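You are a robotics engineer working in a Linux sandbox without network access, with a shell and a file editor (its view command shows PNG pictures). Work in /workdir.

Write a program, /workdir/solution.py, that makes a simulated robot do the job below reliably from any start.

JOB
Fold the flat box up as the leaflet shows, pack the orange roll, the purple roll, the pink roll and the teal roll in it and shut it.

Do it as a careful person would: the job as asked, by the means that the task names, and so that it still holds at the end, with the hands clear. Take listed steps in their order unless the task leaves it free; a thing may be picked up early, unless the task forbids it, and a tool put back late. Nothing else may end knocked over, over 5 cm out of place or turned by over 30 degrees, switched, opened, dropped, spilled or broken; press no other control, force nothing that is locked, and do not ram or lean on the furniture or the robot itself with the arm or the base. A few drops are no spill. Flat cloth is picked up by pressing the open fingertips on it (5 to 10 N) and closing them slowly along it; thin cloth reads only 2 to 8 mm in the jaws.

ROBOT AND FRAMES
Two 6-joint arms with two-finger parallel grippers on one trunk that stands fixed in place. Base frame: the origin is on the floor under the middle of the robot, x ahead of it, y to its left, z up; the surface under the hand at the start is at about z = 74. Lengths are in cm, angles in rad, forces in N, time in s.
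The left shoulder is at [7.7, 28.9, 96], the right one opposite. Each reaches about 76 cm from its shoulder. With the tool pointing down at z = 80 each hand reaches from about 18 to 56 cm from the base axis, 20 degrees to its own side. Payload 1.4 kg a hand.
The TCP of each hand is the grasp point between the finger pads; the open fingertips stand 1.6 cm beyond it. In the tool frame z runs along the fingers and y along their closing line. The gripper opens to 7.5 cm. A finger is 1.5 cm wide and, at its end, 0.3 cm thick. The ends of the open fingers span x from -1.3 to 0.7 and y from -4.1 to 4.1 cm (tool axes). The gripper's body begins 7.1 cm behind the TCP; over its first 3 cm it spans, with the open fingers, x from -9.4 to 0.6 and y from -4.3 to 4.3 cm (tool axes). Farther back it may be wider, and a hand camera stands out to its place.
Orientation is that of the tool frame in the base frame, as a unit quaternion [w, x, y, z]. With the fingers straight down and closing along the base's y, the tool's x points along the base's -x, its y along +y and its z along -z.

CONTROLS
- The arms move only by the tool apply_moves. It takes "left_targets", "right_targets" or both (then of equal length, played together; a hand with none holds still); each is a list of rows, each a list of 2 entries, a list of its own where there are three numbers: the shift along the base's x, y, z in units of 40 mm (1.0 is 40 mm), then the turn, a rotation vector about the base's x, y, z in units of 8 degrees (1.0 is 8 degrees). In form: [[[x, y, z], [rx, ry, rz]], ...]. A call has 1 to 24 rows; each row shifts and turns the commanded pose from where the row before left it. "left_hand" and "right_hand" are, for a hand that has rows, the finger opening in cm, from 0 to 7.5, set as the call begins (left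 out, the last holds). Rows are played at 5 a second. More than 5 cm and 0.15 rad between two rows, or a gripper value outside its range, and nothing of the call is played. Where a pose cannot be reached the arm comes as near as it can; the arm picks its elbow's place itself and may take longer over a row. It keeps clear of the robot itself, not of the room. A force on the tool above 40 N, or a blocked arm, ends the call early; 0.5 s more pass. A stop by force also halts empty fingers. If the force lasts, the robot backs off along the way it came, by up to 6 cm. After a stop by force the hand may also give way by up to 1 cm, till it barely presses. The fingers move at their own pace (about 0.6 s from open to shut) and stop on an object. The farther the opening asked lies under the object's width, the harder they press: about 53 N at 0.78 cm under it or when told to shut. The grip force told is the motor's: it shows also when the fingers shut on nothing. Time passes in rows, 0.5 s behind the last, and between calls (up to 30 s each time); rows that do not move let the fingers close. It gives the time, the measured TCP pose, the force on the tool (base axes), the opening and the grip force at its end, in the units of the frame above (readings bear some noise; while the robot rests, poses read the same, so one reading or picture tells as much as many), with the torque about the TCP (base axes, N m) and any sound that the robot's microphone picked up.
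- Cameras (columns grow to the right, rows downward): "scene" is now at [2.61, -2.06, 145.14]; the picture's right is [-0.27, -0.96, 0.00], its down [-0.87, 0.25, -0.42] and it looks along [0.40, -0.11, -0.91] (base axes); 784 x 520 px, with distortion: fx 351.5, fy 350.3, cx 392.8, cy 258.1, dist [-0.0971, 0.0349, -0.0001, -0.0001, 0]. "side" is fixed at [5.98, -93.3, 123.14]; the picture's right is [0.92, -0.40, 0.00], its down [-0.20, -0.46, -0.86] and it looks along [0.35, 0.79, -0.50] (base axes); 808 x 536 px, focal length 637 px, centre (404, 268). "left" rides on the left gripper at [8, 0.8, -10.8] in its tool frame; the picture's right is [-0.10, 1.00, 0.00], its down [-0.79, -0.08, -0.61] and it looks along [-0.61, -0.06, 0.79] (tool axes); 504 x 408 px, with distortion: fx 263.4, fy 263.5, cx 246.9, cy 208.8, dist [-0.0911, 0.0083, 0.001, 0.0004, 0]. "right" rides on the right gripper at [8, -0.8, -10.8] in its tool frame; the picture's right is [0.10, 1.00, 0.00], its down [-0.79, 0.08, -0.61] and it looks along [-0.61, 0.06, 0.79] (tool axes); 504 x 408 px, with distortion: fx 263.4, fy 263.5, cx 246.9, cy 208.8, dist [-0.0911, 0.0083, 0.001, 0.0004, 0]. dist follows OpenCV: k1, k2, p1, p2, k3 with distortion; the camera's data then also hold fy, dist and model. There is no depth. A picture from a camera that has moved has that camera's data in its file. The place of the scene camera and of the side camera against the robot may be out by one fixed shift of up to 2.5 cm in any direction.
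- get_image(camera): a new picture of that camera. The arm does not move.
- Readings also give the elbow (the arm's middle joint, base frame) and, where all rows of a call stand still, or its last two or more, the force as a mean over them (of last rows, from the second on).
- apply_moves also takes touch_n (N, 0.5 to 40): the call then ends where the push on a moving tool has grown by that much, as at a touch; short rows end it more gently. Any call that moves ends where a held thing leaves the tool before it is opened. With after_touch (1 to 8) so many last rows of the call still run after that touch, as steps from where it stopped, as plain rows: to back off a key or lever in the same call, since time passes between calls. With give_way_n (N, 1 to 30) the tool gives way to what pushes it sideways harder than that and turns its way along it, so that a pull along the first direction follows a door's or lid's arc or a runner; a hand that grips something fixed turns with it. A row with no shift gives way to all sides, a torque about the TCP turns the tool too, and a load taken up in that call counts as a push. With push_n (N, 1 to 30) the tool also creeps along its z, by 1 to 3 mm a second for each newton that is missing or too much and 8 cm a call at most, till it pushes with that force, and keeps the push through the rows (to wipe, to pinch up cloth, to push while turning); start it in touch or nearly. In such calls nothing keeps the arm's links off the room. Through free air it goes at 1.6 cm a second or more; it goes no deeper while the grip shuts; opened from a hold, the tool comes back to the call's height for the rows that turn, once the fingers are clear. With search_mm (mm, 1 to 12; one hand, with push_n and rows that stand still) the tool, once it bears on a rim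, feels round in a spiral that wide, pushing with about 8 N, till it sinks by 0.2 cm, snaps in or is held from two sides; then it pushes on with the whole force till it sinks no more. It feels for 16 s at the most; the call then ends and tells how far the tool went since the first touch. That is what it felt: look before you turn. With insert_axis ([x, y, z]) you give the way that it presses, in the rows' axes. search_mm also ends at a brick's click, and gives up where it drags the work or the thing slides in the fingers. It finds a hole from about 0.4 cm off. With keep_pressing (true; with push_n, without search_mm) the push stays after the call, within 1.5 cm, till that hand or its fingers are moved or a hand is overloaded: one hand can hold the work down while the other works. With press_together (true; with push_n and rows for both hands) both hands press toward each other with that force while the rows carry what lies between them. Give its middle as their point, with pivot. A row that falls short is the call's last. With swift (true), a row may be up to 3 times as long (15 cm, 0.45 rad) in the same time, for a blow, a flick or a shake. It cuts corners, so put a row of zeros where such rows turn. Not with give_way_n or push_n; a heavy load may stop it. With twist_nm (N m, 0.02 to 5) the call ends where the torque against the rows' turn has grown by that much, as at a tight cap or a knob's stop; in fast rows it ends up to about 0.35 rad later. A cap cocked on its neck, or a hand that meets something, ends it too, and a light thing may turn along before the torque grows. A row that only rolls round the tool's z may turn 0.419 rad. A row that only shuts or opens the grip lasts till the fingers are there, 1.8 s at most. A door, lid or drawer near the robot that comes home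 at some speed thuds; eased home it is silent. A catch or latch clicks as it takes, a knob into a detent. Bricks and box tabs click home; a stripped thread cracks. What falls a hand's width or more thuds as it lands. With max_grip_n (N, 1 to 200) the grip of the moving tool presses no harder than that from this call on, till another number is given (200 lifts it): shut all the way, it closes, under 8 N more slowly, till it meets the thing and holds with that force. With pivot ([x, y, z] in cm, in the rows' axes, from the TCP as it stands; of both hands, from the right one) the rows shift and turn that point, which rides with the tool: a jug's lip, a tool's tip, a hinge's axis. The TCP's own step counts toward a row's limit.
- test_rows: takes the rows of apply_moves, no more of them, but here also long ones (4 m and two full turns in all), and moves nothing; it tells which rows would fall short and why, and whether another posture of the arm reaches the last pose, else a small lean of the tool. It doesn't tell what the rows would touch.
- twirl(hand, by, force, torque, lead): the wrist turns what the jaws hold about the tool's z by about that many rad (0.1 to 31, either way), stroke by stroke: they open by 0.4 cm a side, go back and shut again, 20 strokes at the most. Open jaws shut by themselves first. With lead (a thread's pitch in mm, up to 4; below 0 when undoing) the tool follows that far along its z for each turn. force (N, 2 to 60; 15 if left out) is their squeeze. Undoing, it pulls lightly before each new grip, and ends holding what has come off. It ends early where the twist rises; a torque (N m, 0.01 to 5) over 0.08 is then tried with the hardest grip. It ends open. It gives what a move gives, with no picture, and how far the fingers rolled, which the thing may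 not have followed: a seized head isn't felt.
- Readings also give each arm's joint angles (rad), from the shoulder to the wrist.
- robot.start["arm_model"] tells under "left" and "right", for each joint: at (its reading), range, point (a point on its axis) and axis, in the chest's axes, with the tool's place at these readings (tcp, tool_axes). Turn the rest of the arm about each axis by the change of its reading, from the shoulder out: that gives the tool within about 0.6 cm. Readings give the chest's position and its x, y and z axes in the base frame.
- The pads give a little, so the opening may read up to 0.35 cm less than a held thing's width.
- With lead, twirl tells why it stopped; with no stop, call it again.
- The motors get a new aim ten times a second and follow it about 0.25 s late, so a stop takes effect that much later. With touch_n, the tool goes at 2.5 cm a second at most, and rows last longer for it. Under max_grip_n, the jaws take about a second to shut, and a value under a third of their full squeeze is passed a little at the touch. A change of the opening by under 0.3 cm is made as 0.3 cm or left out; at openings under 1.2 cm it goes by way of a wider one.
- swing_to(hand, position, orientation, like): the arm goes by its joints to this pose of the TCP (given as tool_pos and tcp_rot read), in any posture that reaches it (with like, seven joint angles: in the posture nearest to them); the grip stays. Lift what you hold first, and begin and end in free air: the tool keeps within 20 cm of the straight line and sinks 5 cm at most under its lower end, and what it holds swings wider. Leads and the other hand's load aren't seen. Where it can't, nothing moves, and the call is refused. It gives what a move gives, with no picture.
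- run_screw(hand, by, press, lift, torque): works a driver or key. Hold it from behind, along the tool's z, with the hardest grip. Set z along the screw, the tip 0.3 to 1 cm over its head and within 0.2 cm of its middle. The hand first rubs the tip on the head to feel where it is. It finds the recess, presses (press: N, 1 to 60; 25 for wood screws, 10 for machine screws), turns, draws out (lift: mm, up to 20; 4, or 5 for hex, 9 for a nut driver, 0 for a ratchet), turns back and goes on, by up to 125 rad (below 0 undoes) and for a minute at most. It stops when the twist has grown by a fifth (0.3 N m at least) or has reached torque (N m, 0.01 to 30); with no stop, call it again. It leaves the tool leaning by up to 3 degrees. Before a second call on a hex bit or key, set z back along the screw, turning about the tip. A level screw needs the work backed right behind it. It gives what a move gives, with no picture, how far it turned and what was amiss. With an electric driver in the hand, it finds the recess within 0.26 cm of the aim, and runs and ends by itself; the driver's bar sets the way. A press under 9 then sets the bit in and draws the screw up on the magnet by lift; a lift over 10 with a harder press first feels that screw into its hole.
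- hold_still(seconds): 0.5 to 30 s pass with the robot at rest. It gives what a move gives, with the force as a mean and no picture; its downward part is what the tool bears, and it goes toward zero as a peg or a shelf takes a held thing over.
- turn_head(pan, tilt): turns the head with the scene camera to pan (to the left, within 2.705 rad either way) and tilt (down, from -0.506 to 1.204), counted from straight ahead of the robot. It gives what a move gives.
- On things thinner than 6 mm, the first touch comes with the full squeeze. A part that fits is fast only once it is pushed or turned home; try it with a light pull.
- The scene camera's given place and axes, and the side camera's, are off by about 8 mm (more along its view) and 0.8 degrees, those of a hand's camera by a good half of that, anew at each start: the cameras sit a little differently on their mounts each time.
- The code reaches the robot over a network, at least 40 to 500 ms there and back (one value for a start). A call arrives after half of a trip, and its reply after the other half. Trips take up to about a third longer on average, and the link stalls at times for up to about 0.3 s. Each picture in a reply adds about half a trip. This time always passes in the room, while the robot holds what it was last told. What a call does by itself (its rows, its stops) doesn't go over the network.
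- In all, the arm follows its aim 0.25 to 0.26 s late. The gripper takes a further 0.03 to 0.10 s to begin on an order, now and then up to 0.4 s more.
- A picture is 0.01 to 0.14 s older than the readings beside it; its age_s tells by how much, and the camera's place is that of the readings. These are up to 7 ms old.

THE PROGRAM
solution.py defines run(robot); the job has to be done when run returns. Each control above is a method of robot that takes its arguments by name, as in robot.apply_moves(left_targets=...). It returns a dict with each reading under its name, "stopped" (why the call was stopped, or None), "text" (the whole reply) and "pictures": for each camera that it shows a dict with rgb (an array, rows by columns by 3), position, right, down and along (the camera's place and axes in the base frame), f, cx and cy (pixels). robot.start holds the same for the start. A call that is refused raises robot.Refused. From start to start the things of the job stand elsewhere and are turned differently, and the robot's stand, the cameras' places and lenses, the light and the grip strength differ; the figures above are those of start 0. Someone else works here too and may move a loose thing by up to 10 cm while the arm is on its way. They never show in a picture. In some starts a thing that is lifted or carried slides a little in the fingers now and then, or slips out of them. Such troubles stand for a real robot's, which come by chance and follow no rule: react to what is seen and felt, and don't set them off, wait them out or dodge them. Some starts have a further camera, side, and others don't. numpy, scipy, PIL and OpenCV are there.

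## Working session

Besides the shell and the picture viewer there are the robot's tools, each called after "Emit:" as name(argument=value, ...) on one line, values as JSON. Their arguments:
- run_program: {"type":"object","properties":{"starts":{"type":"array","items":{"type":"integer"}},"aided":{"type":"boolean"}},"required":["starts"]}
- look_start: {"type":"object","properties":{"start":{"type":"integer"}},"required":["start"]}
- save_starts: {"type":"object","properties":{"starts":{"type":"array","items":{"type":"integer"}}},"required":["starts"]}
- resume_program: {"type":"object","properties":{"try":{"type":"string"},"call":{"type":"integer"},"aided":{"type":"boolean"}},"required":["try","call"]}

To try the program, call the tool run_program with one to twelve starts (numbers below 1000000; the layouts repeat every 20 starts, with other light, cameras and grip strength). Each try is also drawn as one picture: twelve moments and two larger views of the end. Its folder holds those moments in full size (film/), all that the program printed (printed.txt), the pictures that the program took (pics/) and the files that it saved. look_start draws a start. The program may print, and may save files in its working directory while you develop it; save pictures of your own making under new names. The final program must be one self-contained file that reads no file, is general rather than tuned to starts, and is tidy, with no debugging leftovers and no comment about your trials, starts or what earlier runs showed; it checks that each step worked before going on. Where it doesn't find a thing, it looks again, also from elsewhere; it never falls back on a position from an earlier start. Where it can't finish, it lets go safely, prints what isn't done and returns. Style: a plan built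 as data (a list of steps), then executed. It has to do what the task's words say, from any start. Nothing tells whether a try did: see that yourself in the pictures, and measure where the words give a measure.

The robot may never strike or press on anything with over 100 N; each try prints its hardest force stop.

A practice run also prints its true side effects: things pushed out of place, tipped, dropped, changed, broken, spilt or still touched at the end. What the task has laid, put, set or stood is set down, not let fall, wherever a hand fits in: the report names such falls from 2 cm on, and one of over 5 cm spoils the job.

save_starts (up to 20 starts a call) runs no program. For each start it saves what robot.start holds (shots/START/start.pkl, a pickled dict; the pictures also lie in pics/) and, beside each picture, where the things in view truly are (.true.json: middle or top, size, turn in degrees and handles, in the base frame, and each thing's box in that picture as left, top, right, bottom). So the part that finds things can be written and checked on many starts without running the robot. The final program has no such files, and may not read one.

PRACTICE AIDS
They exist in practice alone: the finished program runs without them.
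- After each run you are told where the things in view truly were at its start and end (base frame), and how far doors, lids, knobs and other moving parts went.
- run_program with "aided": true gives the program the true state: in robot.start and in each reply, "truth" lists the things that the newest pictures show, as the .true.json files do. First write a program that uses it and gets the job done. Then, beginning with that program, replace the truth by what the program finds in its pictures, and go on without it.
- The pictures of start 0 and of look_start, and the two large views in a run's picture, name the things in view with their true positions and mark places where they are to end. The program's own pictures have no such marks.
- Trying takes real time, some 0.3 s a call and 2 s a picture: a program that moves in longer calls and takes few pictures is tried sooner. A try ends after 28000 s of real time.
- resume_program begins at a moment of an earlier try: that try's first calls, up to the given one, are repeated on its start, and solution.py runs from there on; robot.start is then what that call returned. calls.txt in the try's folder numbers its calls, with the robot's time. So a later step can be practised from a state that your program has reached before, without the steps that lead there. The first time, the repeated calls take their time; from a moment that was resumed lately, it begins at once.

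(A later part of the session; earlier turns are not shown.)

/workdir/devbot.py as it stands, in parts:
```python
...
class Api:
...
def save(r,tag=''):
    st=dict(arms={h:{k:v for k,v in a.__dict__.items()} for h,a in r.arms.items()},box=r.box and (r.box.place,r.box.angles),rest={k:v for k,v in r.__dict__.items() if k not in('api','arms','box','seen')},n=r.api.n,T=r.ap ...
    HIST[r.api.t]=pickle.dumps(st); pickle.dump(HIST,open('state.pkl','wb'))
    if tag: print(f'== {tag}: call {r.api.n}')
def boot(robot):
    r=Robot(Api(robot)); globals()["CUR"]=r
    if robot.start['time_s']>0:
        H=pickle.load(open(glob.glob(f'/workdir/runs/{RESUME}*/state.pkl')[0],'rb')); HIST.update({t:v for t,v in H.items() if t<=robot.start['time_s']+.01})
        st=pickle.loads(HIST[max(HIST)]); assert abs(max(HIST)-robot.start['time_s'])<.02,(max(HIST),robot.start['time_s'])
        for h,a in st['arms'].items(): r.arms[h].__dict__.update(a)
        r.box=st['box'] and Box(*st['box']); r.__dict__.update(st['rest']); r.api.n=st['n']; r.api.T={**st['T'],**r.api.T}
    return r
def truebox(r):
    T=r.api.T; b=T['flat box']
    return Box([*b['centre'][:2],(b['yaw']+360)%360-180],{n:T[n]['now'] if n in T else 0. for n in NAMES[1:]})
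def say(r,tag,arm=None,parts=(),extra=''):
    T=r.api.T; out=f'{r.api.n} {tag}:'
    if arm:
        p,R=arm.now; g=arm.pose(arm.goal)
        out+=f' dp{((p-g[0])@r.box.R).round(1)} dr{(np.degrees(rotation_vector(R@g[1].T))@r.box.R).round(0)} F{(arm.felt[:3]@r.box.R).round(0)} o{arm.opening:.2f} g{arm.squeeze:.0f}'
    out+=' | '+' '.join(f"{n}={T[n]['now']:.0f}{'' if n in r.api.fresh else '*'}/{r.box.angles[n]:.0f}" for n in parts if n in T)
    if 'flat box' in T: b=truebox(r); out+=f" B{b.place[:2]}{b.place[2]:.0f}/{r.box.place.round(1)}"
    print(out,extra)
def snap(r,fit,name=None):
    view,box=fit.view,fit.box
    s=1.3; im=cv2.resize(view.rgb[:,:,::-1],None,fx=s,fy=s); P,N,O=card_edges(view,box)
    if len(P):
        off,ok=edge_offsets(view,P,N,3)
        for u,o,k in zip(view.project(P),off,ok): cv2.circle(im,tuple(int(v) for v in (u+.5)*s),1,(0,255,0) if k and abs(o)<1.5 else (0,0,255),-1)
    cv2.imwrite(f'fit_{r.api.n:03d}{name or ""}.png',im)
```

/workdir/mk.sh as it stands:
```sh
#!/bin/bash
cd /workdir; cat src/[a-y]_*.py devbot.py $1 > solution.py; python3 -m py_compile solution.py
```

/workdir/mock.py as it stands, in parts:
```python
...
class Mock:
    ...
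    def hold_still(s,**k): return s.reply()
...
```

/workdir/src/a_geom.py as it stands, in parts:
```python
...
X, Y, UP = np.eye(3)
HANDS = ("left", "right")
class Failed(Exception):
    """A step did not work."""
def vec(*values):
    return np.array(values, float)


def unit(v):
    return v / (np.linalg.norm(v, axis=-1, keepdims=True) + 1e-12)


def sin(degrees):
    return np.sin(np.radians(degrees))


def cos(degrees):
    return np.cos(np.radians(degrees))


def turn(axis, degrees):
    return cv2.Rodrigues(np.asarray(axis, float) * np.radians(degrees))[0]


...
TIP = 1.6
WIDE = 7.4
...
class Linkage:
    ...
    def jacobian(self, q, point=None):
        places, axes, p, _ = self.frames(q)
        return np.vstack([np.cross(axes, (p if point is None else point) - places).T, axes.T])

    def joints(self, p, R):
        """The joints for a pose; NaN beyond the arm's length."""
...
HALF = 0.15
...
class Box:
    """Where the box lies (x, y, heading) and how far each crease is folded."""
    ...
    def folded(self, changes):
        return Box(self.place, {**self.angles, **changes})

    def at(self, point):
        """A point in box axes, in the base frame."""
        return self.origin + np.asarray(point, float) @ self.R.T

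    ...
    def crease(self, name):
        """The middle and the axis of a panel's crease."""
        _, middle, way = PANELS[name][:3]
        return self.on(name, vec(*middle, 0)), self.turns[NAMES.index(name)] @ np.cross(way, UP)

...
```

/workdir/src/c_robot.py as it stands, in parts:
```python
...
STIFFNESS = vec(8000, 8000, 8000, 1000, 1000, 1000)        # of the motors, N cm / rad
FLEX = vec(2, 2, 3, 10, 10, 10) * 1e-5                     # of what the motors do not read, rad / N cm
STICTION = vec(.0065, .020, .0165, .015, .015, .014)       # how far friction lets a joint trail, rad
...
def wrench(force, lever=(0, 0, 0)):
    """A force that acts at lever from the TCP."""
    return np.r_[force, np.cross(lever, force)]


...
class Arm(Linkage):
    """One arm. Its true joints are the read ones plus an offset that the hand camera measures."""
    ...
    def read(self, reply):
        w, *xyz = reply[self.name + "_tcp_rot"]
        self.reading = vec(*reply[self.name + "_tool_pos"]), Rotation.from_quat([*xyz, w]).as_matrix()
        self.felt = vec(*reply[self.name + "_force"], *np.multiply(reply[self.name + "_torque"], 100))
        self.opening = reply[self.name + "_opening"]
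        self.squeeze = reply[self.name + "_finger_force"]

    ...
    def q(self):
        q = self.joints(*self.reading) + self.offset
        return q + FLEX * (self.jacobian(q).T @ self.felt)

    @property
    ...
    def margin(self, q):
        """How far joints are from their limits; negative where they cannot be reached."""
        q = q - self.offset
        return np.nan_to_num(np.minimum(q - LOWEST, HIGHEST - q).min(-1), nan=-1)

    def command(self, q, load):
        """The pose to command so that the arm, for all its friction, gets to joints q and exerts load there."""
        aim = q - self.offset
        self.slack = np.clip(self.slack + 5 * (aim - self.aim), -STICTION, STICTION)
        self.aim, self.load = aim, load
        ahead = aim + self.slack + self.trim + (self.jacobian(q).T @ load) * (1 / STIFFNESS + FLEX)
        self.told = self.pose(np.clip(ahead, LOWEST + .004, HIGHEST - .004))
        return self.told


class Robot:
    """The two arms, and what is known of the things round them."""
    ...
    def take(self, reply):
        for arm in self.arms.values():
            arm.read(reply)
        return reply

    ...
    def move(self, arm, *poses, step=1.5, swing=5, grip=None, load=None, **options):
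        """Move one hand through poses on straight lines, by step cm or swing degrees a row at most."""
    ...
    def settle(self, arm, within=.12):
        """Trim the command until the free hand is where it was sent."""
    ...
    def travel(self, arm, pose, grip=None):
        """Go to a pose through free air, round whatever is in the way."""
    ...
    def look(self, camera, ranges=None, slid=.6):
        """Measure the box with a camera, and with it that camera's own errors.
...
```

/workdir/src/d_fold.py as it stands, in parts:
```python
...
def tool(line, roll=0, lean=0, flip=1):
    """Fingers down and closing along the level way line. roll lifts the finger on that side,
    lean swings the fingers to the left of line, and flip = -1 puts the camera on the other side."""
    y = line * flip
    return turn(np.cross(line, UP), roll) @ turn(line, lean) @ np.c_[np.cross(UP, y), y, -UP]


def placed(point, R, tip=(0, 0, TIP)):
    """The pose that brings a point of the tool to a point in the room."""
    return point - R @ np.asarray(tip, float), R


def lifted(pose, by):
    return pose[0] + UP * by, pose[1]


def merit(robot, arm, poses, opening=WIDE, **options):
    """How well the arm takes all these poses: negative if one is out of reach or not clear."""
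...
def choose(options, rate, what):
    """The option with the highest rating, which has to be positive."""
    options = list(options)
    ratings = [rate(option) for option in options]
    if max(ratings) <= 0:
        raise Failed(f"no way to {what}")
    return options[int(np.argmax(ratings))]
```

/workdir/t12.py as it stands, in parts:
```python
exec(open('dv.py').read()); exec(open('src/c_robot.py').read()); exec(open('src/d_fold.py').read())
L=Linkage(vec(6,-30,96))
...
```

```bash
cd /workdir; head -9 runs/028*/printed.txt | cut -c1-220
```

```text
3 cal: dp[-0.2 -0.4 -0.2] dr[-1.  1.  0.] F[-4. -2. -1.] o7.52 g0 |  B[ 39.5 -10.4]-7/[ 39.8 -10.5  -6.8] [ 0.3 -1.1  1.  -3.2 -0.2  0.1] [-0.08  0.44 -0.39] [ 1.2 -3.1 -0.1] 183/196
5 cal: dp[-0.1  0.1 -0.2] dr[ 0.  0. -0.] F[0. 1. 1.] o7.52 g0 |  B[ 39.5 -10.4]-7/[ 40.1 -10.3  -7.3] [ 0.5 -1.3  1.7 -4.  -0.6  1.1] [-0.48 -0.16 -0.12] [-0.6 -0.5 -0.2] 186/201
8 cal: dp[-0.  -0.1 -0.4] dr[-0.  0. -0.] F[ 3.  2. -1.] o7.52 g0 |  B[ 39.5 -10.4]-7/[ 40.  -10.7  -6. ] [ 0.4 -2.   2.9 -4.4 -0.8 -0.5] [-0.54  0.13  0.08] [0.3 0.6 0.3] 150/155
10 cal: dp[ 0. -0.  0.] dr[-0. -0. -0.] F[ 3.  1. -1.] o7.52 g0 |  B[ 39.5 -10.4]-7/[ 40.2 -10.6  -6. ] [ 0.4 -1.5  1.9 -4.  -0.8 -0.4] [ 0.07 -0.2   0.2 ] [ 0.3 -0.1 -0.1] 132/139
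== cal: call 10
12 before: dp[-0.2 -0.1 -0.1] dr[-0.  0.  0.] F[ 1. -0.  2.] o5.00 g0 |  B[ 39.5 -10.4]-7/[ 40.2 -10.6  -6. ] 
16 settled 4: dp[0.2 0.2 0.1] dr[-0. -0. -0.] F[ 1.  0. -2.] o5.00 g0 |  B[ 39.5 -10.4]-7/[ 40.2 -10.6  -6. ] 
16.0 F [ 0.  2. 23.] d [-3.3 -0.6 -2.9] 4.4 dq [ 0.  5.  2. -1.  4.  1.] tip [0.2 0.  0.5]
19.0 F [-0.  1. 28.] d [-4.  -0.7 -3.3] 5.2 dq [ 0.  6.  3. -2.  5.  1.] tip [ 0.2 -0.   0.6]
```

```bash
cd /workdir; python - <<'EOF'
s=open('src/c_robot.py').read()
s=s.replace('''        return q + FLEX * (self.jacobian(q).T @ self.felt)
''','''        torque = self.jacobian(q).T @ self.felt
        return q + FLEX * (torque - np.clip(torque, -STICTION * STIFFNESS, STICTION * STIFFNESS))
''')
s=s.replace('''    def command(self, q, load):''','''    def give(self, q, load):
        """How far the joints yield to a load that the hand exerts."""
        return (self.jacobian(q).T @ load) * (1 / STIFFNESS + FLEX)

    def command(self, q, load):''')
s=s.replace('(self.jacobian(q).T @ load) * (1 / STIFFNESS + FLEX)\n        self.told','self.give(q, load)\n        self.told')
open('src/c_robot.py','w').write(s)
EOF
cat > src/e_thumb.py <<'EOF'


# ---------------------------------------------------------------- folding a panel off the table

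CREASE_TORQUE = 42      # N cm, about what a long crease takes
PRESS = 21              # N, with which the thumb holds the card down


def springs_back_to(angle):
    return max(.65 * angle - 10, 0)


class ThumbFold:
    """One finger, the thumb, holds the card down inside a crease. The other pad takes the panel
    by its edge, and the hand rolls over the thumb while the jaws close."""

    def __init__(self, box, name, width, inset, along, lean, flip):
        self.name, self.width, self.inset, self.along, self.lean, self.flip = name, width, inset, along, lean, flip
        self.aim_at(box)

    def aim_at(self, box):
        middle, self.axis = box.crease(self.name)
        self.out = unit(np.cross(UP, self.axis))
        self.thumb = middle + self.axis * self.along - self.out * self.inset + UP * HALF

    def edge(self, angle, roll):
        """The panel's edge as seen from the thumb's tip: along the closing line, and up the fingers."""
        out = self.inset + self.width * cos(angle) + HALF * sin(angle)
        up = self.width * sin(angle) - HALF * (1 + cos(angle)) - .28 * sin(np.maximum(roll, 0))
        return out * cos(roll) + up * sin(roll), up * cos(roll) - out * sin(roll)

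    def gap(self, angle, roll):
        """The opening at which the finger touches the panel: its pad the edge, or later its tip the face."""
        if angle - roll < 90:
            return self.edge(angle, roll)[0]
        return (HALF + self.inset * sin(angle) + (HALF + .28 * sin(roll)) * cos(angle)) / sin(angle - roll)

    def roll(self, angle, depth):
        """The roll at which the edge lies depth up the pad."""
        rolls = np.arange(-4, 60, .25)
        return rolls[np.abs(self.edge(angle, rolls)[1] - depth).argmin()]

    def grip(self, roll, opening):
        R = tool(self.out, roll, self.lean, self.flip)
        return R, vec(.55 * np.sign(self.lean * self.flip), -self.flip * opening / 2, TIP)

    def pose(self, roll, opening, back=0):
        R, tip = self.grip(roll, opening)
        return placed(self.thumb + UP * .28 * sin(max(roll, 0)), R, tip + [0, 0, back])

    def load(self, roll, opening, press, twist=0):
        R, tip = self.grip(roll, opening)
        return wrench(-UP * press, R @ tip) + np.r_[0, 0, 0, self.axis * twist]

    def stages(self, start, goal, most_roll):
        """Angle, roll and opening, from the panel's angle at rest to as near the goal as one grip gets."""
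        depth = min(self.edge(start, -2.5)[1], 1.0)
        stages = []
        for angle in np.arange(start, goal + 1, 2.0):
            roll = self.roll(angle, depth)
            if roll > most_roll and angle - most_roll < 65 or self.inset + self.width * cos(angle) < .5:
                break
            roll = min(roll, most_roll, 14 + (180 - angle) * .65)
            stages.append((angle, roll, self.gap(angle, roll)))
        return stages

    def effort(self, angle, roll, opening):
        """The squeeze that the crease needs, and the twist that the wrist has to add."""
        torque = CREASE_TORQUE * min(1, .55 + angle / 150)
        lean = angle - roll
        if lean < 90:
            squeeze = max(11, torque / self.width * sin(lean) * 1.2)
            return squeeze, (torque / self.width - 11 * sin(lean)) / max(cos(lean), .5) * opening
        lever = (opening * cos(roll) - self.inset - HALF * sin(angle)) * cos(angle) + (opening * sin(roll) + HALF) * sin(angle)
        return 30, torque / lever * cos(lean) * opening


def plan_thumb_fold(robot, arm, name, width, start, goal, places):
    inset = min(5.0, 6.75 - width * cos(start))
    plans = []
    for most_roll in (36, 30, 24):
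        for along in places:
            for lean in (0, -10, 10, -20, 20, -30, 30):
                for flip in (1, -1):
                    fold = ThumbFold(robot.box, name, width, inset, along, lean, flip)
                    stages = fold.stages(start, goal, most_roll)
                    first, steepest = stages[0], max(stages, key=lambda stage: stage[1])
                    poses = [fold.pose(first[1], WIDE, 7), fold.pose(*first[1:]), fold.pose(*steepest[1:]), fold.pose(*stages[-1][1:])]
                    rating = merit(robot, arm, poses)
                    if rating > 0:
                        q = arm.joints(*poses[2])
                        give = arm.give(q, fold.load(*steepest[1:], PRESS))
                        rating = min(rating, 10 * arm.margin(q + give), 1.2) - abs(lean) / 100 - abs(along) / 40 - np.abs(give).max()
                    plans.append((rating + .5, fold, stages))
        best = max(plans, key=lambda plan: plan[0])
        if best[0] > .5:
            return best[1:]
    raise Failed(f"no way to fold the {name}")
EOF
cat > e16.py <<'EOF'
def calibrate(r,arm,spots):
    for (x,y,z),head,roll,lean in spots:
        opts=[placed(r.box.at((x+dx,y+dy,z)),tool(turn(UP,head+dh)@Y,roll,lean+dl)) for dx in (0,-4,4) for dy in (0,5) for dh in (0,-25,25) for dl in (0,-15,-30,-45,15)]
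        ok=[o for o in opts if merit(r,arm,[o])>1]
        r.travel(arm,ok[0],WIDE); f=r.look(arm.name,slid=0); snap(r,f)
        say(r,'cal',arm,extra=f'{np.degrees(arm.offset).round(1)} {f.change[:3]} {np.degrees(f.change[3:]).round(1)} {f.agree}/{f.count}')
def drag(r,arm,goal):
    a=r.box; b=Box(goal); R=tool(Y)
    def P(box,h,z): return placed(box.at((0,0,z)),turn(UP,box.place[2]+h)@R)
    h=choose((0,30,-30,60,-60,90,-90),lambda h:merit(r,arm,[P(a,h,4),P(a,h,.3),P(b,h,.3)]),'drag')
    r.travel(arm,P(a,h,3),WIDE); r.move(arm,P(a,h,.3),step=.5,load=wrench(-UP*5),wait=2)
    way=unit(b.origin-a.origin)
    r.move(arm,P(b,h,.3),step=.5,swing=2,load=wrench(-UP*5+way*2),wait=2)
    r.move(arm,load=wrench(-UP*2),wait=2); r.move(arm,P(b,h,9),step=1); r.box=b; r.look(arm.name,slid=1.5); say(r,'seen',arm)
def fsay(r,arm,f,tag):
    p,R=arm.now; t=p+R@f.grip(0,arm.opening)[1]-f.thumb
    say(r,tag,None,[f.name],'o%.2f g%.0f F%s thumb out%.2f z%.2f a%.1f'%(arm.opening,arm.squeeze,(arm.felt[:3]@np.c_[f.out,f.axis,UP]).round(0),t@f.out,t[2],np.degrees(np.arcsin(R[2,1]*f.flip/cos(0)))))
def thumb_grip(r,arm,name,width,goal,places):
    start=r.box.angles[name]
    f,st=plan_thumb_fold(r,arm,name,width,start,goal,places); a0,op0=st[0][1:]
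    r.travel(arm,f.pose(a0,WIDE,7),WIDE); snap(r,r.look(arm.name)); f.aim_at(r.box)
    print(f'-- {name} {start:.0f}->{st[-1][0]:.0f} d{f.inset:.2f} along{f.along} lean{f.lean} flip{f.flip}')
    wide=lambda back:(lambda P:(P[0]-P[1][:,1]*f.flip*(WIDE-op0)*.4,P[1]))(f.pose(a0,WIDE,back))
    r.move(arm,wide(1.2),step=1,wait=1); r.settle(arm,.2)
    r.move(arm,wide(0),step=.3,load=f.load(a0,WIDE,2),wait=2); fsay(r,arm,f,'down')
    r.move(arm,f.pose(a0,op0),load=f.load(a0,op0,2),grip=op0,squeeze=20,wait=3); fsay(r,arm,f,f'seat {op0:.2f}')
    for N in (PRESS*.55,PRESS): r.move(arm,load=f.load(a0,op0,N),wait=3)
    fsay(r,arm,f,'press')
    r.move(arm,load=f.load(a0,op0,PRESS),grip=op0-.5,squeeze=11,wait=3); fsay(r,arm,f,'bite')
    i=0; ends=[0]
    while i<len(st)-1:
        j=max(k for k in range(i+1,len(st)) if k==i+1 or st[i][2]-st[k][2]<.65 and st[k][0]-st[i][0]<34); th,a,op=st[j]; G,tw=f.effort(th,a,op)
        r.move(arm,*[f.pose(*s[1:]) for s in st[j:i:-2][::-1]],swing=3.5,load=f.load(a,op,PRESS,tw),grip=op-(.4 if G<30 else .2),squeeze=G,wait=1); i=j; ends.append(j)
        fsay(r,arm,f,f'th{th:.0f} a{a:.0f} op{op:.2f} tw{tw:.0f}')
    rest=springs_back_to(st[-1][0]); back=[k for k in ends[-3::-2] if st[k][0]>rest]+[min(range(len(st)),key=lambda k:abs(st[k][0]-rest))]
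    for k in back: th,a,op=st[k]; r.move(arm,f.pose(a,op),swing=6,load=f.load(a,op,PRESS*(.55 if k==back[-1] else 1)),grip=op,squeeze=30,wait=1)
    r.move(arm,load=f.load(a,op,1),wait=3); op=min(WIDE,op+1); r.move(arm,f.pose(a,op,.5),grip=op,wait=1); r.move(arm,f.pose(a,op,4),f.pose(a0,op,8),step=1.2); r.move(arm,grip=WIDE,wait=2)
    r.box=r.box.folded({name:rest}); ft=r.look(arm.name,{name:(max(0,start-10),rest+20)}); snap(r,ft); say(r,f'rest exp{rest:.0f} {ft.agree}/{ft.count} sd{ft.spreads[name]:.1f}',None,[name])
def run(robot):
    r=boot(robot); R=r.arms['right']; L=r.arms['left']
    if not r.box:
        r.box=truebox(r); r.doubt[:3,:3]=np.diag(vec(1,1,2)**2)
        r.leaflet=vec(r.api.T['label roll tray']['centre'][0]+17,0,74),vec(-.866,0,.5)
        r.travel(L,(vec(28,32,100),tool(Y)))
        calibrate(r,R,[((2,0,16),0,0,0),((0,-4,8),90,15,0),((-2,-8,8),-60,-20,0),((0,-18,9),0,15,-20)])
        drag(r,R,(34,-16,0)); save(r,'dragged')
    for k in range(3):
        thumb_grip(r,R,'near side',3.92,160,(0,-4,4)); save(r,f'g{k}')
EOF
./mk.sh e16.py; time python mock.py 18 | cut -c1-150 | grep -v -e seat -e bite -e press -e down | sed 's/| near.*B[^o]*//'
```

```text
3 cal: dp[ 0. -0.  0.] dr[-0. -0.  0.] F[0. 0. 0.] o7.40 g0 |  B[ 39.5 -10.4]-7/[ 39.5 -10.4  -7. ] [ 0.   0.1 -0.1  0.1 -0.   0.1] [ 0.04  0.06 -0.03
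5 cal: dp[-0.  0.  0.] dr[ 0. -0. -0.] F[0. 0. 0.] o7.40 g0 |  B[ 39.5 -10.4]-7/[ 39.5 -10.5  -6.9] [ 0.   0.2 -0.2  0.2 -0.  -0. ] [ 0.05  0.03 -0.05
8 cal: dp[-0. -0.  0.] dr[-0. -0. -0.] F[0. 0. 0.] o7.40 g0 |  B[ 39.5 -10.4]-7/[ 39.5 -10.4  -6.9] [ 0.   0.2 -0.1  0.1 -0.  -0.1] [-0.05 -0.03 -0.03
10 cal: dp[-0.  0.  0.] dr[ 0. -0. -0.] F[0. 0. 0.] o7.40 g0 |  B[ 39.5 -10.4]-7/[ 39.5 -10.5  -6.9] [ 0.   0.1 -0.   0.  -0.  -0.1] [-0.    0.02 -0.0
16 seen: dp[-0. -0.  0.] dr[-0.  0.  0.] F[0. 0. 0.] o7.40 g0 |  B[ 39.5 -10.4]-7/[ 34. -16.   0.] 
== dragged: call 16
-- near side 0->66 d2.83 along0 lean0 flip1
25 th32 a16 op6.47 tw34: o6.07 g0 F[0. 0. 0.] thumb out0.19 z0.13 a15.5
26 th58 a30 op5.84 tw33: o5.44 g0 F[0. 0. 0.] thumb out0.17 z0.24 a30.5
27 th66 a35 op5.58 tw32: o5.18 g0 F[0. 0. 0.] thumb out0.16 z0.28 a35.2
33 rest exp33 145/146 sd2.1: 
== g0: call 33
-- near side 32->94 d3.43 along0 lean0 flip1
42 th56 a18 op6.37 tw25: o5.97 g0 F[0. 0. 0.] thumb out0.19 z0.15 a18.2
43 th72 a26 op5.78 tw23: o5.38 g0 F[0. 0. 0.] thumb out0.18 z0.21 a25.7
44 th86 a32 op5.17 tw16: o4.77 g0 F[0. 0. 0.] thumb out0.17 z0.26 a32.2
45 th94 a36 op4.78 tw12: o4.38 g0 F[0. 0. 0.] thumb out0.16 z0.28 a35.7
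52 rest exp51 127/129 sd2.1: 
== g1: call 52
-- near side 50->160 d4.20 along0 lean0 flip1
61 th66 a20 op6.73 tw26: o6.33 g0 F[0. 0. 0.] thumb out0.19 z0.17 a20.2
62 th80 a26 op6.11 tw19: o5.71 g0 F[0. 0. 0.] thumb out0.18 z0.21 a25.7
63 th92 a30 op5.50 tw12: o5.10 g0 F[0. 0. 0.] thumb out0.17 z0.24 a30.2
64 th102 a34 op4.95 tw5: o4.55 g0 F[0. 0. 0.] thumb out0.17 z0.26 a33.5
65 th112 a36 op4.34 tw1: o3.94 g0 F[0. 0. 0.] thumb out0.16 z0.28 a36.0
66 th120 a36 op3.81 tw-2: o3.41 g0 F[0. 0. 0.] thumb out0.16 z0.28 a36.0
67 th130 a36 op3.20 tw-3: o3.00 g0 F[0. 0. 0.] thumb out0.08 z0.22 a36.0
68 th142 a36 op2.62 tw-11: o2.42 g0 F[0. 0. 0.] thumb out0.08 z0.22 a36.0
69 th160 a20 op2.17 tw-29: o1.97 g0 F[0. 0. 0.] thumb out0.09 z0.13 a19.5
77 rest exp94 115/126 sd1.4: 
== g2: call 77
real	0m13.903s
user	0m22.986s
sys	0m1.619s
```

Emit:
run_program(starts=[18], aided=true)

```text
start 18: the program ran to its end; ended at 136 s after 81 calls; force stops 0; side effects: none; picture: runs/029_start18/film.png
truly, at the start (base frame, cm): flat box middle [39.5, -10.4, 74.1], turned 173.0 degrees; orange roll middle [35.6, 22.7, 75.5], turned -141.0 degrees; flat box inside top [39.4, -10.5, 74.3], turned 173.0 degrees; purple roll middle [35.4, 14.1, 75.5], turned -106.0 degrees; pink roll middle [44.2, 22.6, 75.5], turned -71.0 degrees; teal roll middle [44.0, 14.0, 75.5], turned -36.0 degrees; flat box right side middle [29.4, -9.2, 74.1], turned to 0.0 degrees (shut 90.0, open 0.0); flat box right front ear middle [30.7, 1.5, 74.1], turned to 0.0 degrees (shut 90.0, open 0.0); label roll tray middle [39.8, 18.4, 74.6], turned -91.0 degrees; flat box right back ear middle [28.2, -19.7, 74.1], turned to 0.0 degrees (shut 90.0, open 0.0); flat box front wall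 middle [40.7, 0.2, 74.1], turned to -0.0 degrees (shut 90.0, open 0.0); flat box wall top middle [40.9, 2.5, 74.1], turned to 0.0 degrees (shut 90.0, open 0.0); flat box back wall middle [38.2, -20.9, 74.1], turned to -0.0 degrees (shut 90.0, open 0.0); flat box inner wall middle [41.2, 4.7, 74.1], turned to 0.0 degrees (shut 90.0, open 0.0); flat box right lid wing middle [27.9, -30.2, 74.1], turned to 0.0 degrees (shut 90.0, open 0.0); flat box left side middle [49.5, -11.5, 74.1], turned to 0.0 degrees (shut 90.0, open 0.0)
truly, at the end (base frame, cm): flat box middle [35.7, -14.8, 74.1], turned 176.0 degrees; orange roll middle [35.6, 22.7, 75.5], turned -141.0 degrees; flat box inside top [35.7, -15.0, 74.3], turned 176.0 degrees; purple roll middle [35.4, 14.1, 75.5], turned -106.0 degrees; pink roll middle [44.2, 22.6, 75.5], turned -71.0 degrees; teal roll middle [44.0, 14.0, 75.5], turned -36.0 degrees; flat box right side middle [25.9, -14.1, 75.2], turned to 33.3 degrees (shut 90.0, open 0.0); flat box right back ear middle [25.2, -24.6, 75.2], turned to 0.0 degrees (shut 90.0, open 0.0); flat box right front ear middle [26.7, -3.4, 75.2], turned to 0.0 degrees (shut 90.0, open 0.0); flat box back wall middle [35.0, -25.4, 74.2], turned to 0.0 degrees (shut 90.0, open 0.0); flat box front wall middle [36.5, -4.2, 74.2], turned to 0.1 degrees (shut 90.0, open 0.0); flat box wall top middle [36.6, -1.9, 74.2], turned to -0.0 degrees (shut 90.0, open 0.0); flat box inner wall middle [36.8, 0.3, 74.2], turned to -0.0 degrees (shut 90.0, open 0.0); flat box left side middle [45.8, -15.5, 74.2], turned to 0.0 degrees (shut 90.0, open 0.0); flat box right lid wing middle [25.1, -35.1, 74.2], turned to 0.0 degrees (shut 90.0, open 0.0); flat box left back ear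 middle [45.0, -26.0, 74.2], turned to 0.0 degrees (shut 90.0, open 0.0)
truly, parts that move: flat box right side turns from 90 (shut) to 0 (open) degrees: 0 at the start, 0 to 66.3 on the way, 33.3 at the end; flat box right front ear turns from 90 (shut) to 0 (open) degrees: 0 at the start, 0 to 0 on the way, 0 at the end; flat box right back ear turns from 90 (shut) to 0 (open) degrees: 0 at the start, 0 to 0 on the way, 0 at the end; flat box front wall turns from 90 (shut) to 0 (open) degrees: -0 at the start, -0 to 0.1 on the way, 0.1 at the end; flat box wall top turns from 90 (shut) to 0 (open) degrees: 0 at the start, 0 to 0 on the way, -0 at the end; flat box back wall turns from 90 (shut) to 0 (open) degrees: -0 at the start, -0 to 0.1 on the way, 0 at the end; flat box inner wall turns from 90 (shut) to 0 (open) degrees: 0 at the start, 0 to 0 on the way, -0 at the end; flat box right lid wing turns from 90 (shut) to 0 (open) degrees: 0 at the start, 0 to 0 on the way, 0 at the end
 0.  0. 24.] thumb out0.16 z0.46 a15.9
30 th58 a30 op5.84 tw33: | near side=1/0 B[ 34.6 -14.5]-3/[ 35.8 -14.5  -2.4] o5.32 g0 F[ 1. -1. 24.] thumb out0.63 z0.72 a32.0
31 th66 a35 op5.58 tw32: | near side=1/0 B[ 34.6 -14.5]-3/[ 35.8 -14.5  -2.4] o5.28 g0 F[ 1. -0. 24.] thumb out0.65 z0.88 a37.3
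37 rest exp33 169/186 sd4.0: | near side=1/2 B[ 34.7 -14.6]-3/[ 35.8 -14.4  -2.6] 
== g0: call 37
-- near side 2->68 d2.83 along0 lean0 flip1
45 down: | near side=1/1 B[ 34.7 -14.6]-3/[ 35.8 -14.6  -2.9] o7.36 g0 F[-1.  1.  7.] thumb out0.21 z0.03 a-2.2
46 seat 6.76: | near side=1/1 B[ 34.6 -14.6]-3/[ 35.8 -14.6  -2.9] o6.80 g1 F[2. 0. 6.] thumb out0.47 z-0.01 a-2.0
48 press: | near side=1/1 B[ 34.5 -14.6]-3/[ 35.8 -14.6  -2.9] o6.76 g0 F[ 1. -0. 28.] thumb out0.43 z0.14 a-2.1
49 bite: | near side=1/1 B[ 34.5 -14.5]-3/[ 35.8 -14.6  -2.9] o6.48 g13 F[ 2. -0. 28.] thumb out0.47 z0.09 a-2.1
50 th34 a16 op6.43 tw33: | near side=32/1 B[ 34.5 -14.5]-3/[ 35.8 -14.6  -2.9] o6.12 g9 F[ 2.  0. 24.] thumb out0.74 z0.43 a16.4
51 th58 a29 op5.84 tw32: | near side=55/1 B[ 34.5 -14.5]-3/[ 35.8 -14.6  -2.9] o5.44 g5 F[ 2.  0. 24.] thumb out1.14 z0.73 a31.5
52 th68 a35 op5.51 tw31: | near side=26/1 B[ 34.6 -14.6]-3/[ 35.8 -14.6  -2.9] o4.96 g0 F[ 2. -1. 24.] thumb out1.43 z0.87 a37.6
58 rest exp34 154/154 sd2.3: | near side=26/27 B[ 34.9 -14.7]-3/[ 35.9 -14.6  -3. ] 
== g1: call 58
-- near side 27->91 d3.25 along0 lean0 flip1
66 down: | near side=26/27 B[ 34.9 -14.7]-3/[ 35.7 -14.7  -3.1] o7.44 g0 F[ 0. -1.  6.] thumb out0.19 z0.04 a4.0
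67 seat 6.90: | near side=26/27 B[ 34.8 -14.6]-3/[ 35.7 -14.7  -3.1] o6.80 g0 F[ 1. -0.  7.] thumb out0.35 z0.00 a3.7
69 press: | near side=26/27 B[ 34.8 -14.6]-3/[ 35.7 -14.7  -3.1] o6.80 g0 F[ 2.  2. 28.] thumb out0.09 z0.24 a3.3
70 bite: | near side=26/27 B[ 34.8 -14.6]-3/[ 35.7 -14.7  -3.1] o6.48 g0 F[ 0.  1. 28.] thumb out0.07 z0.30 a2.8
71 th55 a18 op6.25 tw25: | near side=51/27 B[ 34.8 -14.6]-3/[ 35.7 -14.7  -3.1] o5.76 g0 F[ 1. -1. 26.] thumb out0.56 z0.53 a18.7
72 th73 a27 op5.61 tw23: | near side=64/27 B[ 34.8 -14.6]-3/[ 35.7 -14.7  -3.1] o5.20 g0 F[ 2. -0. 24.] thumb out1.00 z0.68 a28.6
73 th87 a34 op5.01 tw16: | near side=66/27 B[ 35.2 -14.6]-4/[ 35.7 -14.7  -3.1] o4.64 g0 F[ 2. -1. 24.] thumb out1.43 z0.83 a36.3
74 th91 a36 op4.82 tw14: | near side=66/27 B[ 35.4 -14.7]-4/[ 35.7 -14.7  -3.1] o4.32 g0 F[ 3. -1. 24.] thumb out1.60 z0.93 a39.0
81 rest exp49 126/134 sd3.3: | near side=33/38 B[ 35.7 -14.8]-4/[ 36.5 -14.7  -3.7] 
== g2: call 81
```

```bash
cd /workdir; cat > p.sh <<'EOF'
#!/bin/bash
# print the newest run's output compactly
d=$(ls -d runs/${2:-*}* | tail -1); sed -E 's/ B\[[^]]*\][-0-9]*\/\[[^]]*\]//; s/: \| /: /' $d/printed.txt | cut -c1-${W:-170} | sed -n "${1:-1,\$}p"
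EOF
chmod +x p.sh; ./p.sh 1,24
```

```text
3 cal: dp[-0.1 -0.4 -0.1] dr[-1.  0. -0.] F[-5. -2. -1.] o7.52 g0 |  [ 0.3 -0.9  1.1 -3.2 -0.1  0.1] [-0.13  0.44 -0.46] [ 1.3 -2.9 -0.1] 184/198
5 cal: dp[-0.   0.1 -0. ] dr[ 0. -0.  0.] F[0. 1. 1.] o7.52 g0 |  [ 0.4 -1.2  1.5 -3.8 -0.5  0.8] [-0.27 -0.11 -0.  ] [-0.4 -0.7 -0.2] 177/192
8 cal: dp[-0.1 -0.1 -0.5] dr[-0.  1.  0.] F[ 3.  2. -1.] o7.52 g0 |  [ 0.3 -1.8  2.6 -4.3 -0.7 -0.4] [-0.45  0.16  0.12] [0.3 0.2 0.3] 151/156
10 cal: dp[ 0.  -0.  -0.1] dr[-0. -0. -0.] F[3. 0. 0.] o7.52 g0 |  [ 0.3 -1.3  1.6 -3.9 -0.7 -0.4] [ 0.01 -0.22  0.2 ] [ 0.2 -0.1 -0.1] 132/139
16 seen: dp[ 0.2 -0.3 -0.2] dr[-1.  0.  0.] F[-2. -1. -1.] o7.52 g0 |  
== dragged: call 16
-- near side 0->66 d2.83 along0 lean0 flip1
24 down: near side=0/0 o7.48 g0 F[1. 1. 8.] thumb out-0.30 z0.09 a-2.6
25 seat 6.76: near side=0/0 o6.88 g1 F[ 2. -1.  6.] thumb out0.17 z-0.01 a-2.0
27 press: near side=0/0 o6.88 g0 F[ 2.  1. 28.] thumb out-0.03 z0.21 a-2.2
28 bite: near side=0/0 o6.64 g13 F[ 2.  2. 28.] thumb out0.04 z0.20 a-2.4
29 th32 a16 op6.47 tw34: near side=1/0 o6.08 g0 F[ 0.  0. 24.] thumb out0.16 z0.46 a15.9
30 th58 a30 op5.84 tw33: near side=1/0 o5.32 g0 F[ 1. -1. 24.] thumb out0.63 z0.72 a32.0
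31 th66 a35 op5.58 tw32: near side=1/0 o5.28 g0 F[ 1. -0. 24.] thumb out0.65 z0.88 a37.3
37 rest exp33 169/186 sd4.0: near side=1/2 
== g0: call 37
-- near side 2->68 d2.83 along0 lean0 flip1
45 down: near side=1/1 o7.36 g0 F[-1.  1.  7.] thumb out0.21 z0.03 a-2.2
46 seat 6.76: near side=1/1 o6.80 g1 F[2. 0. 6.] thumb out0.47 z-0.01 a-2.0
48 press: near side=1/1 o6.76 g0 F[ 1. -0. 28.] thumb out0.43 z0.14 a-2.1
49 bite: near side=1/1 o6.48 g13 F[ 2. -0. 28.] thumb out0.47 z0.09 a-2.1
50 th34 a16 op6.43 tw33: near side=32/1 o6.12 g9 F[ 2.  0. 24.] thumb out0.74 z0.43 a16.4
51 th58 a29 op5.84 tw32: near side=55/1 o5.44 g5 F[ 2.  0. 24.] thumb out1.14 z0.73 a31.5
52 th68 a35 op5.51 tw31: near side=26/1 o4.96 g0 F[ 2. -1. 24.] thumb out1.43 z0.87 a37.6
```

```bash
cd /workdir; python - <<'EOF'
s=open('e16.py').read()
open('common.py','w').write(s[:s.index('def fsay')]+'''def begin(robot):
    r=boot(robot); R=r.arms['right']; L=r.arms['left']
    if not r.box:
        r.box=truebox(r); r.doubt[:3,:3]=np.diag(vec(1,1,2)**2)
        r.leaflet=vec(r.api.T['label roll tray']['centre'][0]+17,0,74),vec(-.866,0,.5)
        r.travel(L,(vec(28,32,100),tool(Y)))
        calibrate(r,R,[((2,0,16),0,0,0),((0,-4,8),90,15,0),((-2,-8,8),-60,-20,0),((0,-18,9),0,15,-20)])
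        drag(r,R,(34,-16,0)); save(r,'dragged')
    return r,R,L
''')
s=open('src/e_thumb.py').read()
s=s.replace('''    def load(self, roll, opening, press, twist=0):
        R, tip = self.grip(roll, opening)
        return wrench(-UP * press, R @ tip)''','''    def load(self, roll, opening, press, twist=0, inward=0):
        R, tip = self.grip(roll, opening)
        return wrench(-UP * press - self.out * inward, R @ tip)''').replace('self.edge(start, -2.5)[1], 1.0)','self.edge(start, -2.5)[1], 1.2)')
open('src/e_thumb.py','w').write(s)
EOF
cat mk.sh; sed -i 's/devbot.py/devbot.py common.py/' mk.sh
cat > e17.py <<'EOF'
RESUME="029"
def fs(r,arm,f):
    p,R=arm.now; a=np.degrees(np.arcsin(R[2,1]*f.flip)); th=r.api.T[f.name]['now']; d=f.inset+(arm.opening+.15-f.gap(th,a))/(cos(a) if th-a<90 else sin(th)/sin(th-a))
    return f'[a{a:.0f} th{th:.0f} d{d:.1f} g{arm.squeeze:.0f} F{arm.felt[:3]@f.out:.0f},{arm.felt[2]:.0f}]'
def thumb_grip(r,arm,name,width,goal,places,N=21,H=0,G0=11,hold=0):
    start=r.box.angles[name]; b0=truebox(r).place
    f,st=plan_thumb_fold(r,arm,name,width,start,goal,places); a0,op0=st[0][1:]; a0-=2*(start<8)
    r.travel(arm,f.pose(a0,WIDE,7),WIDE); snap(r,r.look(arm.name)); f.aim_at(r.box)
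    out=f'{name} N{N} H{H} G{G0} {start:.0f}->{st[-1][0]:.0f} d{f.inset:.1f} {f.along},{f.lean},{f.flip}: '
    wide=lambda back:(lambda P:(P[0]-P[1][:,1]*f.flip*(WIDE-op0)*.4,P[1]))(f.pose(a0,WIDE,back))
    r.move(arm,wide(1.2),step=1,wait=1); r.settle(arm,.25)
    r.move(arm,wide(0),step=.3,load=f.load(a0,WIDE,2),wait=2)
    r.move(arm,f.pose(a0,op0),load=f.load(a0,op0,2),grip=op0-.1,squeeze=20,wait=3)
    for k in (.5,1): r.move(arm,load=f.load(a0,op0,N*k),wait=3)
    r.move(arm,load=f.load(a0,op0,N,0,H),grip=op0-1.2,squeeze=G0,wait=3); out+=fs(r,arm,f)
    i=0; ends=[0]
    while i<len(st)-1:
        j=max(k for k in range(i+1,len(st)) if k==i+1 or st[i][2]-st[k][2]<.8 and st[k][0]-st[i][0]<26); th,a,op=st[j]; G,tw=f.effort(th,a,op)
        r.move(arm,*[f.pose(*s[1:]) for s in st[j:i:-2][::-1]],swing=3.5,load=f.load(a,op,N,tw,H),grip=op-(1.2 if G<30 else .3),squeeze=G0 if G==11 else G,wait=1); i=j; ends.append(j)
        out+=fs(r,arm,f)
        if hold and len(ends)<4: r.take(r.api.hold_still(seconds=hold)); out+='H'+fs(r,arm,f)
    rest=springs_back_to(st[-1][0]); back=[k for k in ends[-3::-2] if st[k][0]>rest]+[min(range(len(st)),key=lambda k:abs(st[k][0]-rest))]
    for k in back: th,a,op=st[k]; r.move(arm,f.pose(a,op),swing=6,load=f.load(a,op,N*(.6 if k==back[-1] else 1)),grip=op,squeeze=30,wait=1)
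    r.move(arm,load=f.load(a,op,1),wait=3); op=min(WIDE,op+1); r.move(arm,f.pose(a,op,.5),grip=op,wait=1); r.move(arm,f.pose(a,op,4),f.pose(a0,op,8),step=1.2); r.move(arm,grip=WIDE,wait=2)
    r.box=r.box.folded({name:rest}); ft=r.look(arm.name,{name:(max(0,start-10),rest+20)}); snap(r,ft)
    print(out,f"rest {r.api.T[name]['now']:.0f}/{r.box.angles[name]:.0f} box{(truebox(r).place-b0).round(1)}")
def run(robot):
    r,R,L=begin(robot)
    for name,w,kw in (('near side',3.92,dict(N=24,H=5,hold=4)),('far side',3.92,dict(N=22,H=5)),('near wing',3.1,dict(N=24,H=0,G0=15,hold=4)),('far wing',3.1,dict(N=22,H=7,G0=15))):
        for k in range(2):
            try: thumb_grip(r,R,name,w,160,(0,-3,3),**{**kw,'hold':kw.get('hold',0)*(k==0)}); save(r)
            except Stopped: R.load*=0; r.move(R,lifted(R.now,8),grip=WIDE)
EOF
./mk.sh e17.py; time python mock.py 18 16 | cut -c1-100
```

```text
#!/bin/bash
cd /workdir; cat src/[a-y]_*.py devbot.py $1 > solution.py; python3 -m py_compile solution.py
near side N24 H5 G11 0->66 d2.8 0,0,1: [a-4 th0 d1.8 g0 F0,0][a11 th0 d1.8 g0 F0,0]H[a11 th0 d1.8 g0
near side N24 H5 G11 32->138 d3.4 0,0,1: [a5 th0 d2.0 g0 F0,0][a16 th0 d1.7 g0 F0,0][a26 th0 d1.3 g0
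far side N22 H5 G11 0->66 d2.8 0,0,-1: [a-4 th0 d1.8 g0 F0,0][a11 th0 d1.8 g0 F0,0][a25 th0 d1.9 g0 
far side N22 H5 G11 32->138 d3.4 0,0,-1: [a5 th0 d2.0 g0 F0,0][a16 th0 d1.7 g0 F0,0][a26 th0 d1.3 g0
near wing N24 H0 G15 0->88 d3.6 0,0,1: [a-4 th0 d2.6 g0 F0,0][a8 th0 d2.6 g0 F0,0]H[a8 th0 d2.6 g0 F
near wing N24 H0 G15 47->161 d4.6 0,0,1: [a6 th0 d3.0 g0 F0,0][a14 th0 d2.3 g0 F0,0][a18 th0 d1.7 g0
far wing N22 H7 G15 0->88 d3.6 0,0,1: [a-4 th0 d2.6 g0 F0,0][a8 th0 d2.6 g0 F0,0][a19 th0 d2.4 g0 F0
far wing N22 H7 G15 46->160 d4.6 0,0,1: [a6 th0 d3.0 g0 F0,0][a14 th0 d2.4 g0 F0,0][a18 th0 d1.7 g0 
real	0m23.910s
user	0m40.486s
sys	0m3.136s
```

Emit:
resume_program(try="029_start18", call=16, aided=true)

```text
start 18: the program crashed; ended at 37 s after 0 calls; force stops 0; side effects: none; picture: runs/030_start18/film.png
truly, at the start (base frame, cm): flat box middle [39.5, -10.4, 74.1], turned 173.0 degrees; orange roll middle [35.6, 22.7, 75.5], turned -141.0 degrees; flat box inside top [39.4, -10.5, 74.3], turned 173.0 degrees; purple roll middle [35.4, 14.1, 75.5], turned -106.0 degrees; pink roll middle [44.2, 22.6, 75.5], turned -71.0 degrees; teal roll middle [44.0, 14.0, 75.5], turned -36.0 degrees; flat box right side middle [29.4, -9.2, 74.1], turned to 0.0 degrees (shut 90.0, open 0.0); flat box right front ear middle [30.7, 1.5, 74.1], turned to 0.0 degrees (shut 90.0, open 0.0); label roll tray middle [39.8, 18.4, 74.6], turned -91.0 degrees; flat box right back ear middle [28.2, -19.7, 74.1], turned to 0.0 degrees (shut 90.0, open 0.0); flat box front wall middle [40.7, 0.2, 74.1], turned to -0.0 degrees (shut 90.0, open 0.0); flat box wall top middle [40.9, 2.5, 74.1], turned to 0.0 degrees (shut 90.0, open 0.0); flat box back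 wall middle [38.2, -20.9, 74.1], turned to -0.0 degrees (shut 90.0, open 0.0); flat box inner wall middle [41.2, 4.7, 74.1], turned to 0.0 degrees (shut 90.0, open 0.0); flat box right lid wing middle [27.9, -30.2, 74.1], turned to 0.0 degrees (shut 90.0, open 0.0); flat box left side middle [49.5, -11.5, 74.1], turned to 0.0 degrees (shut 90.0, open 0.0)
truly, at the end (base frame, cm): flat box middle [34.7, -14.6, 74.2], turned 177.0 degrees; orange roll middle [35.6, 22.7, 75.5], turned -141.0 degrees; flat box inside top [34.7, -14.7, 74.3], turned 177.0 degrees; purple roll middle [35.4, 14.1, 75.5], turned -106.0 degrees; pink roll middle [44.2, 22.6, 75.5], turned -71.0 degrees; teal roll middle [44.0, 14.0, 75.5], turned -36.0 degrees; flat box right side middle [24.6, -14.0, 74.2], turned to 0.0 degrees (shut 90.0, open 0.0); flat box back wall middle [34.2, -25.2, 74.2], turned to 0.0 degrees (shut 90.0, open 0.0); flat box left side middle [44.9, -15.1, 74.2], turned to 0.0 degrees (shut 90.0, open 0.0); flat box front wall middle [35.3, -4.0, 74.2], turned to 0.0 degrees (shut 90.0, open 0.0); flat box right back ear middle [24.1, -24.6, 74.2], turned to 0.0 degrees (shut 90.0, open 0.0); flat box left back ear middle [44.3, -25.6, 74.2], turned to 0.0 degrees (shut 90.0, open 0.0); flat box wall top middle [35.4, -1.7, 74.2], turned to -0.0 degrees (shut 90.0, open 0.0); flat box right front ear middle [25.2, -3.3, 74.2], turned to 0.0 degrees (shut 90.0, open 0.0); flat box inner wall middle [35.5, 0.6, 74.2], turned to -0.0 degrees (shut 90.0, open 0.0); flat box left front ear middle [45.4, -4.4, 74.2], turned to 0.0 degrees (shut 90.0, open 0.0)
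truly, parts that move: flat box right side turns from 90 (shut) to 0 (open) degrees: 0 at the start, 0 to 0 on the way, 0 at the end; flat box right front ear turns from 90 (shut) to 0 (open) degrees: 0 at the start, 0 to 0 on the way, 0 at the end; flat box right back ear turns from 90 (shut) to 0 (open) degrees: 0 at the start, 0 to 0 on the way, 0 at the end; flat box front wall turns from 90 (shut) to 0 (open) degrees: -0 at the start, -0 to -0 on the way, 0 at the end; flat box wall top turns from 90 (shut) to 0 (open) degrees: 0 at the start, 0 to 0 on the way, -0 at the end; flat box back wall turns from 90 (shut) to 0 (open) degrees: -0 at the start, -0 to -0 on the way, 0 at the end; flat box inner wall turns from 90 (shut) to 0 (open) degrees: 0 at the start, 0 to 0 on the way, -0 at the end; flat box right lid wing turns from 90 (shut) to 0 (open) degrees: 0 at the start, 0 to 0 on the way, 0 at the end
Traceback (most recent call last):
  File "solution.py", line 971, in run
    r,R,L=begin(robot)
          ~~~~~^^^^^^^
  File "solution.py", line 936, in begin
    r=boot(robot); R=r.arms['right']; L=r.arms['left']
  File "solution.py", line 896, in boot
    r=Robot(Api(robot)); globals()["CUR"]=r
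  File "solution.py", line 558, in __init__
    self.arms = {name: Arm(name, api.start) for name in HANDS}
                       ~~~^^^^^^^^^^^^^^^^^
  File "solution.py", line 504, in __init__
    (p, R), view = self.reading, View(start["pictures"][name])
                                      ~~~~~~~~~~~~~~~~~^^^^^^
KeyError: 'left'
```

```bash
cd /workdir; python - <<'EOF'
s=open('devbot.py').read()
s=s.replace('''    r=Robot(Api(robot)); globals()["CUR"]=r
    if robot.start['time_s']>0:
''','''    if robot.start['time_s']==0: r=Robot(Api(robot))
    else:
        r=Robot.__new__(Robot); r.api=Api(robot); r.arms={h:Arm.__new__(Arm) for h in HANDS}
''').replace("    return r\ndef truebox",'    globals()["CUR"]=r; return r\ndef truebox')
open('devbot.py','w').write(s)
EOF
./mk.sh e17.py; timeout 8 python -u mock.py 18 16 | cut -c1-100 | head -1
```

```text
near side N24 H5 G11 0->66 d2.8 0,0,1: [a-4 th0 d1.8 g0 F0,0][a11 th0 d1.8 g0 F0,0]H[a11 th0 d1.8 g0
```

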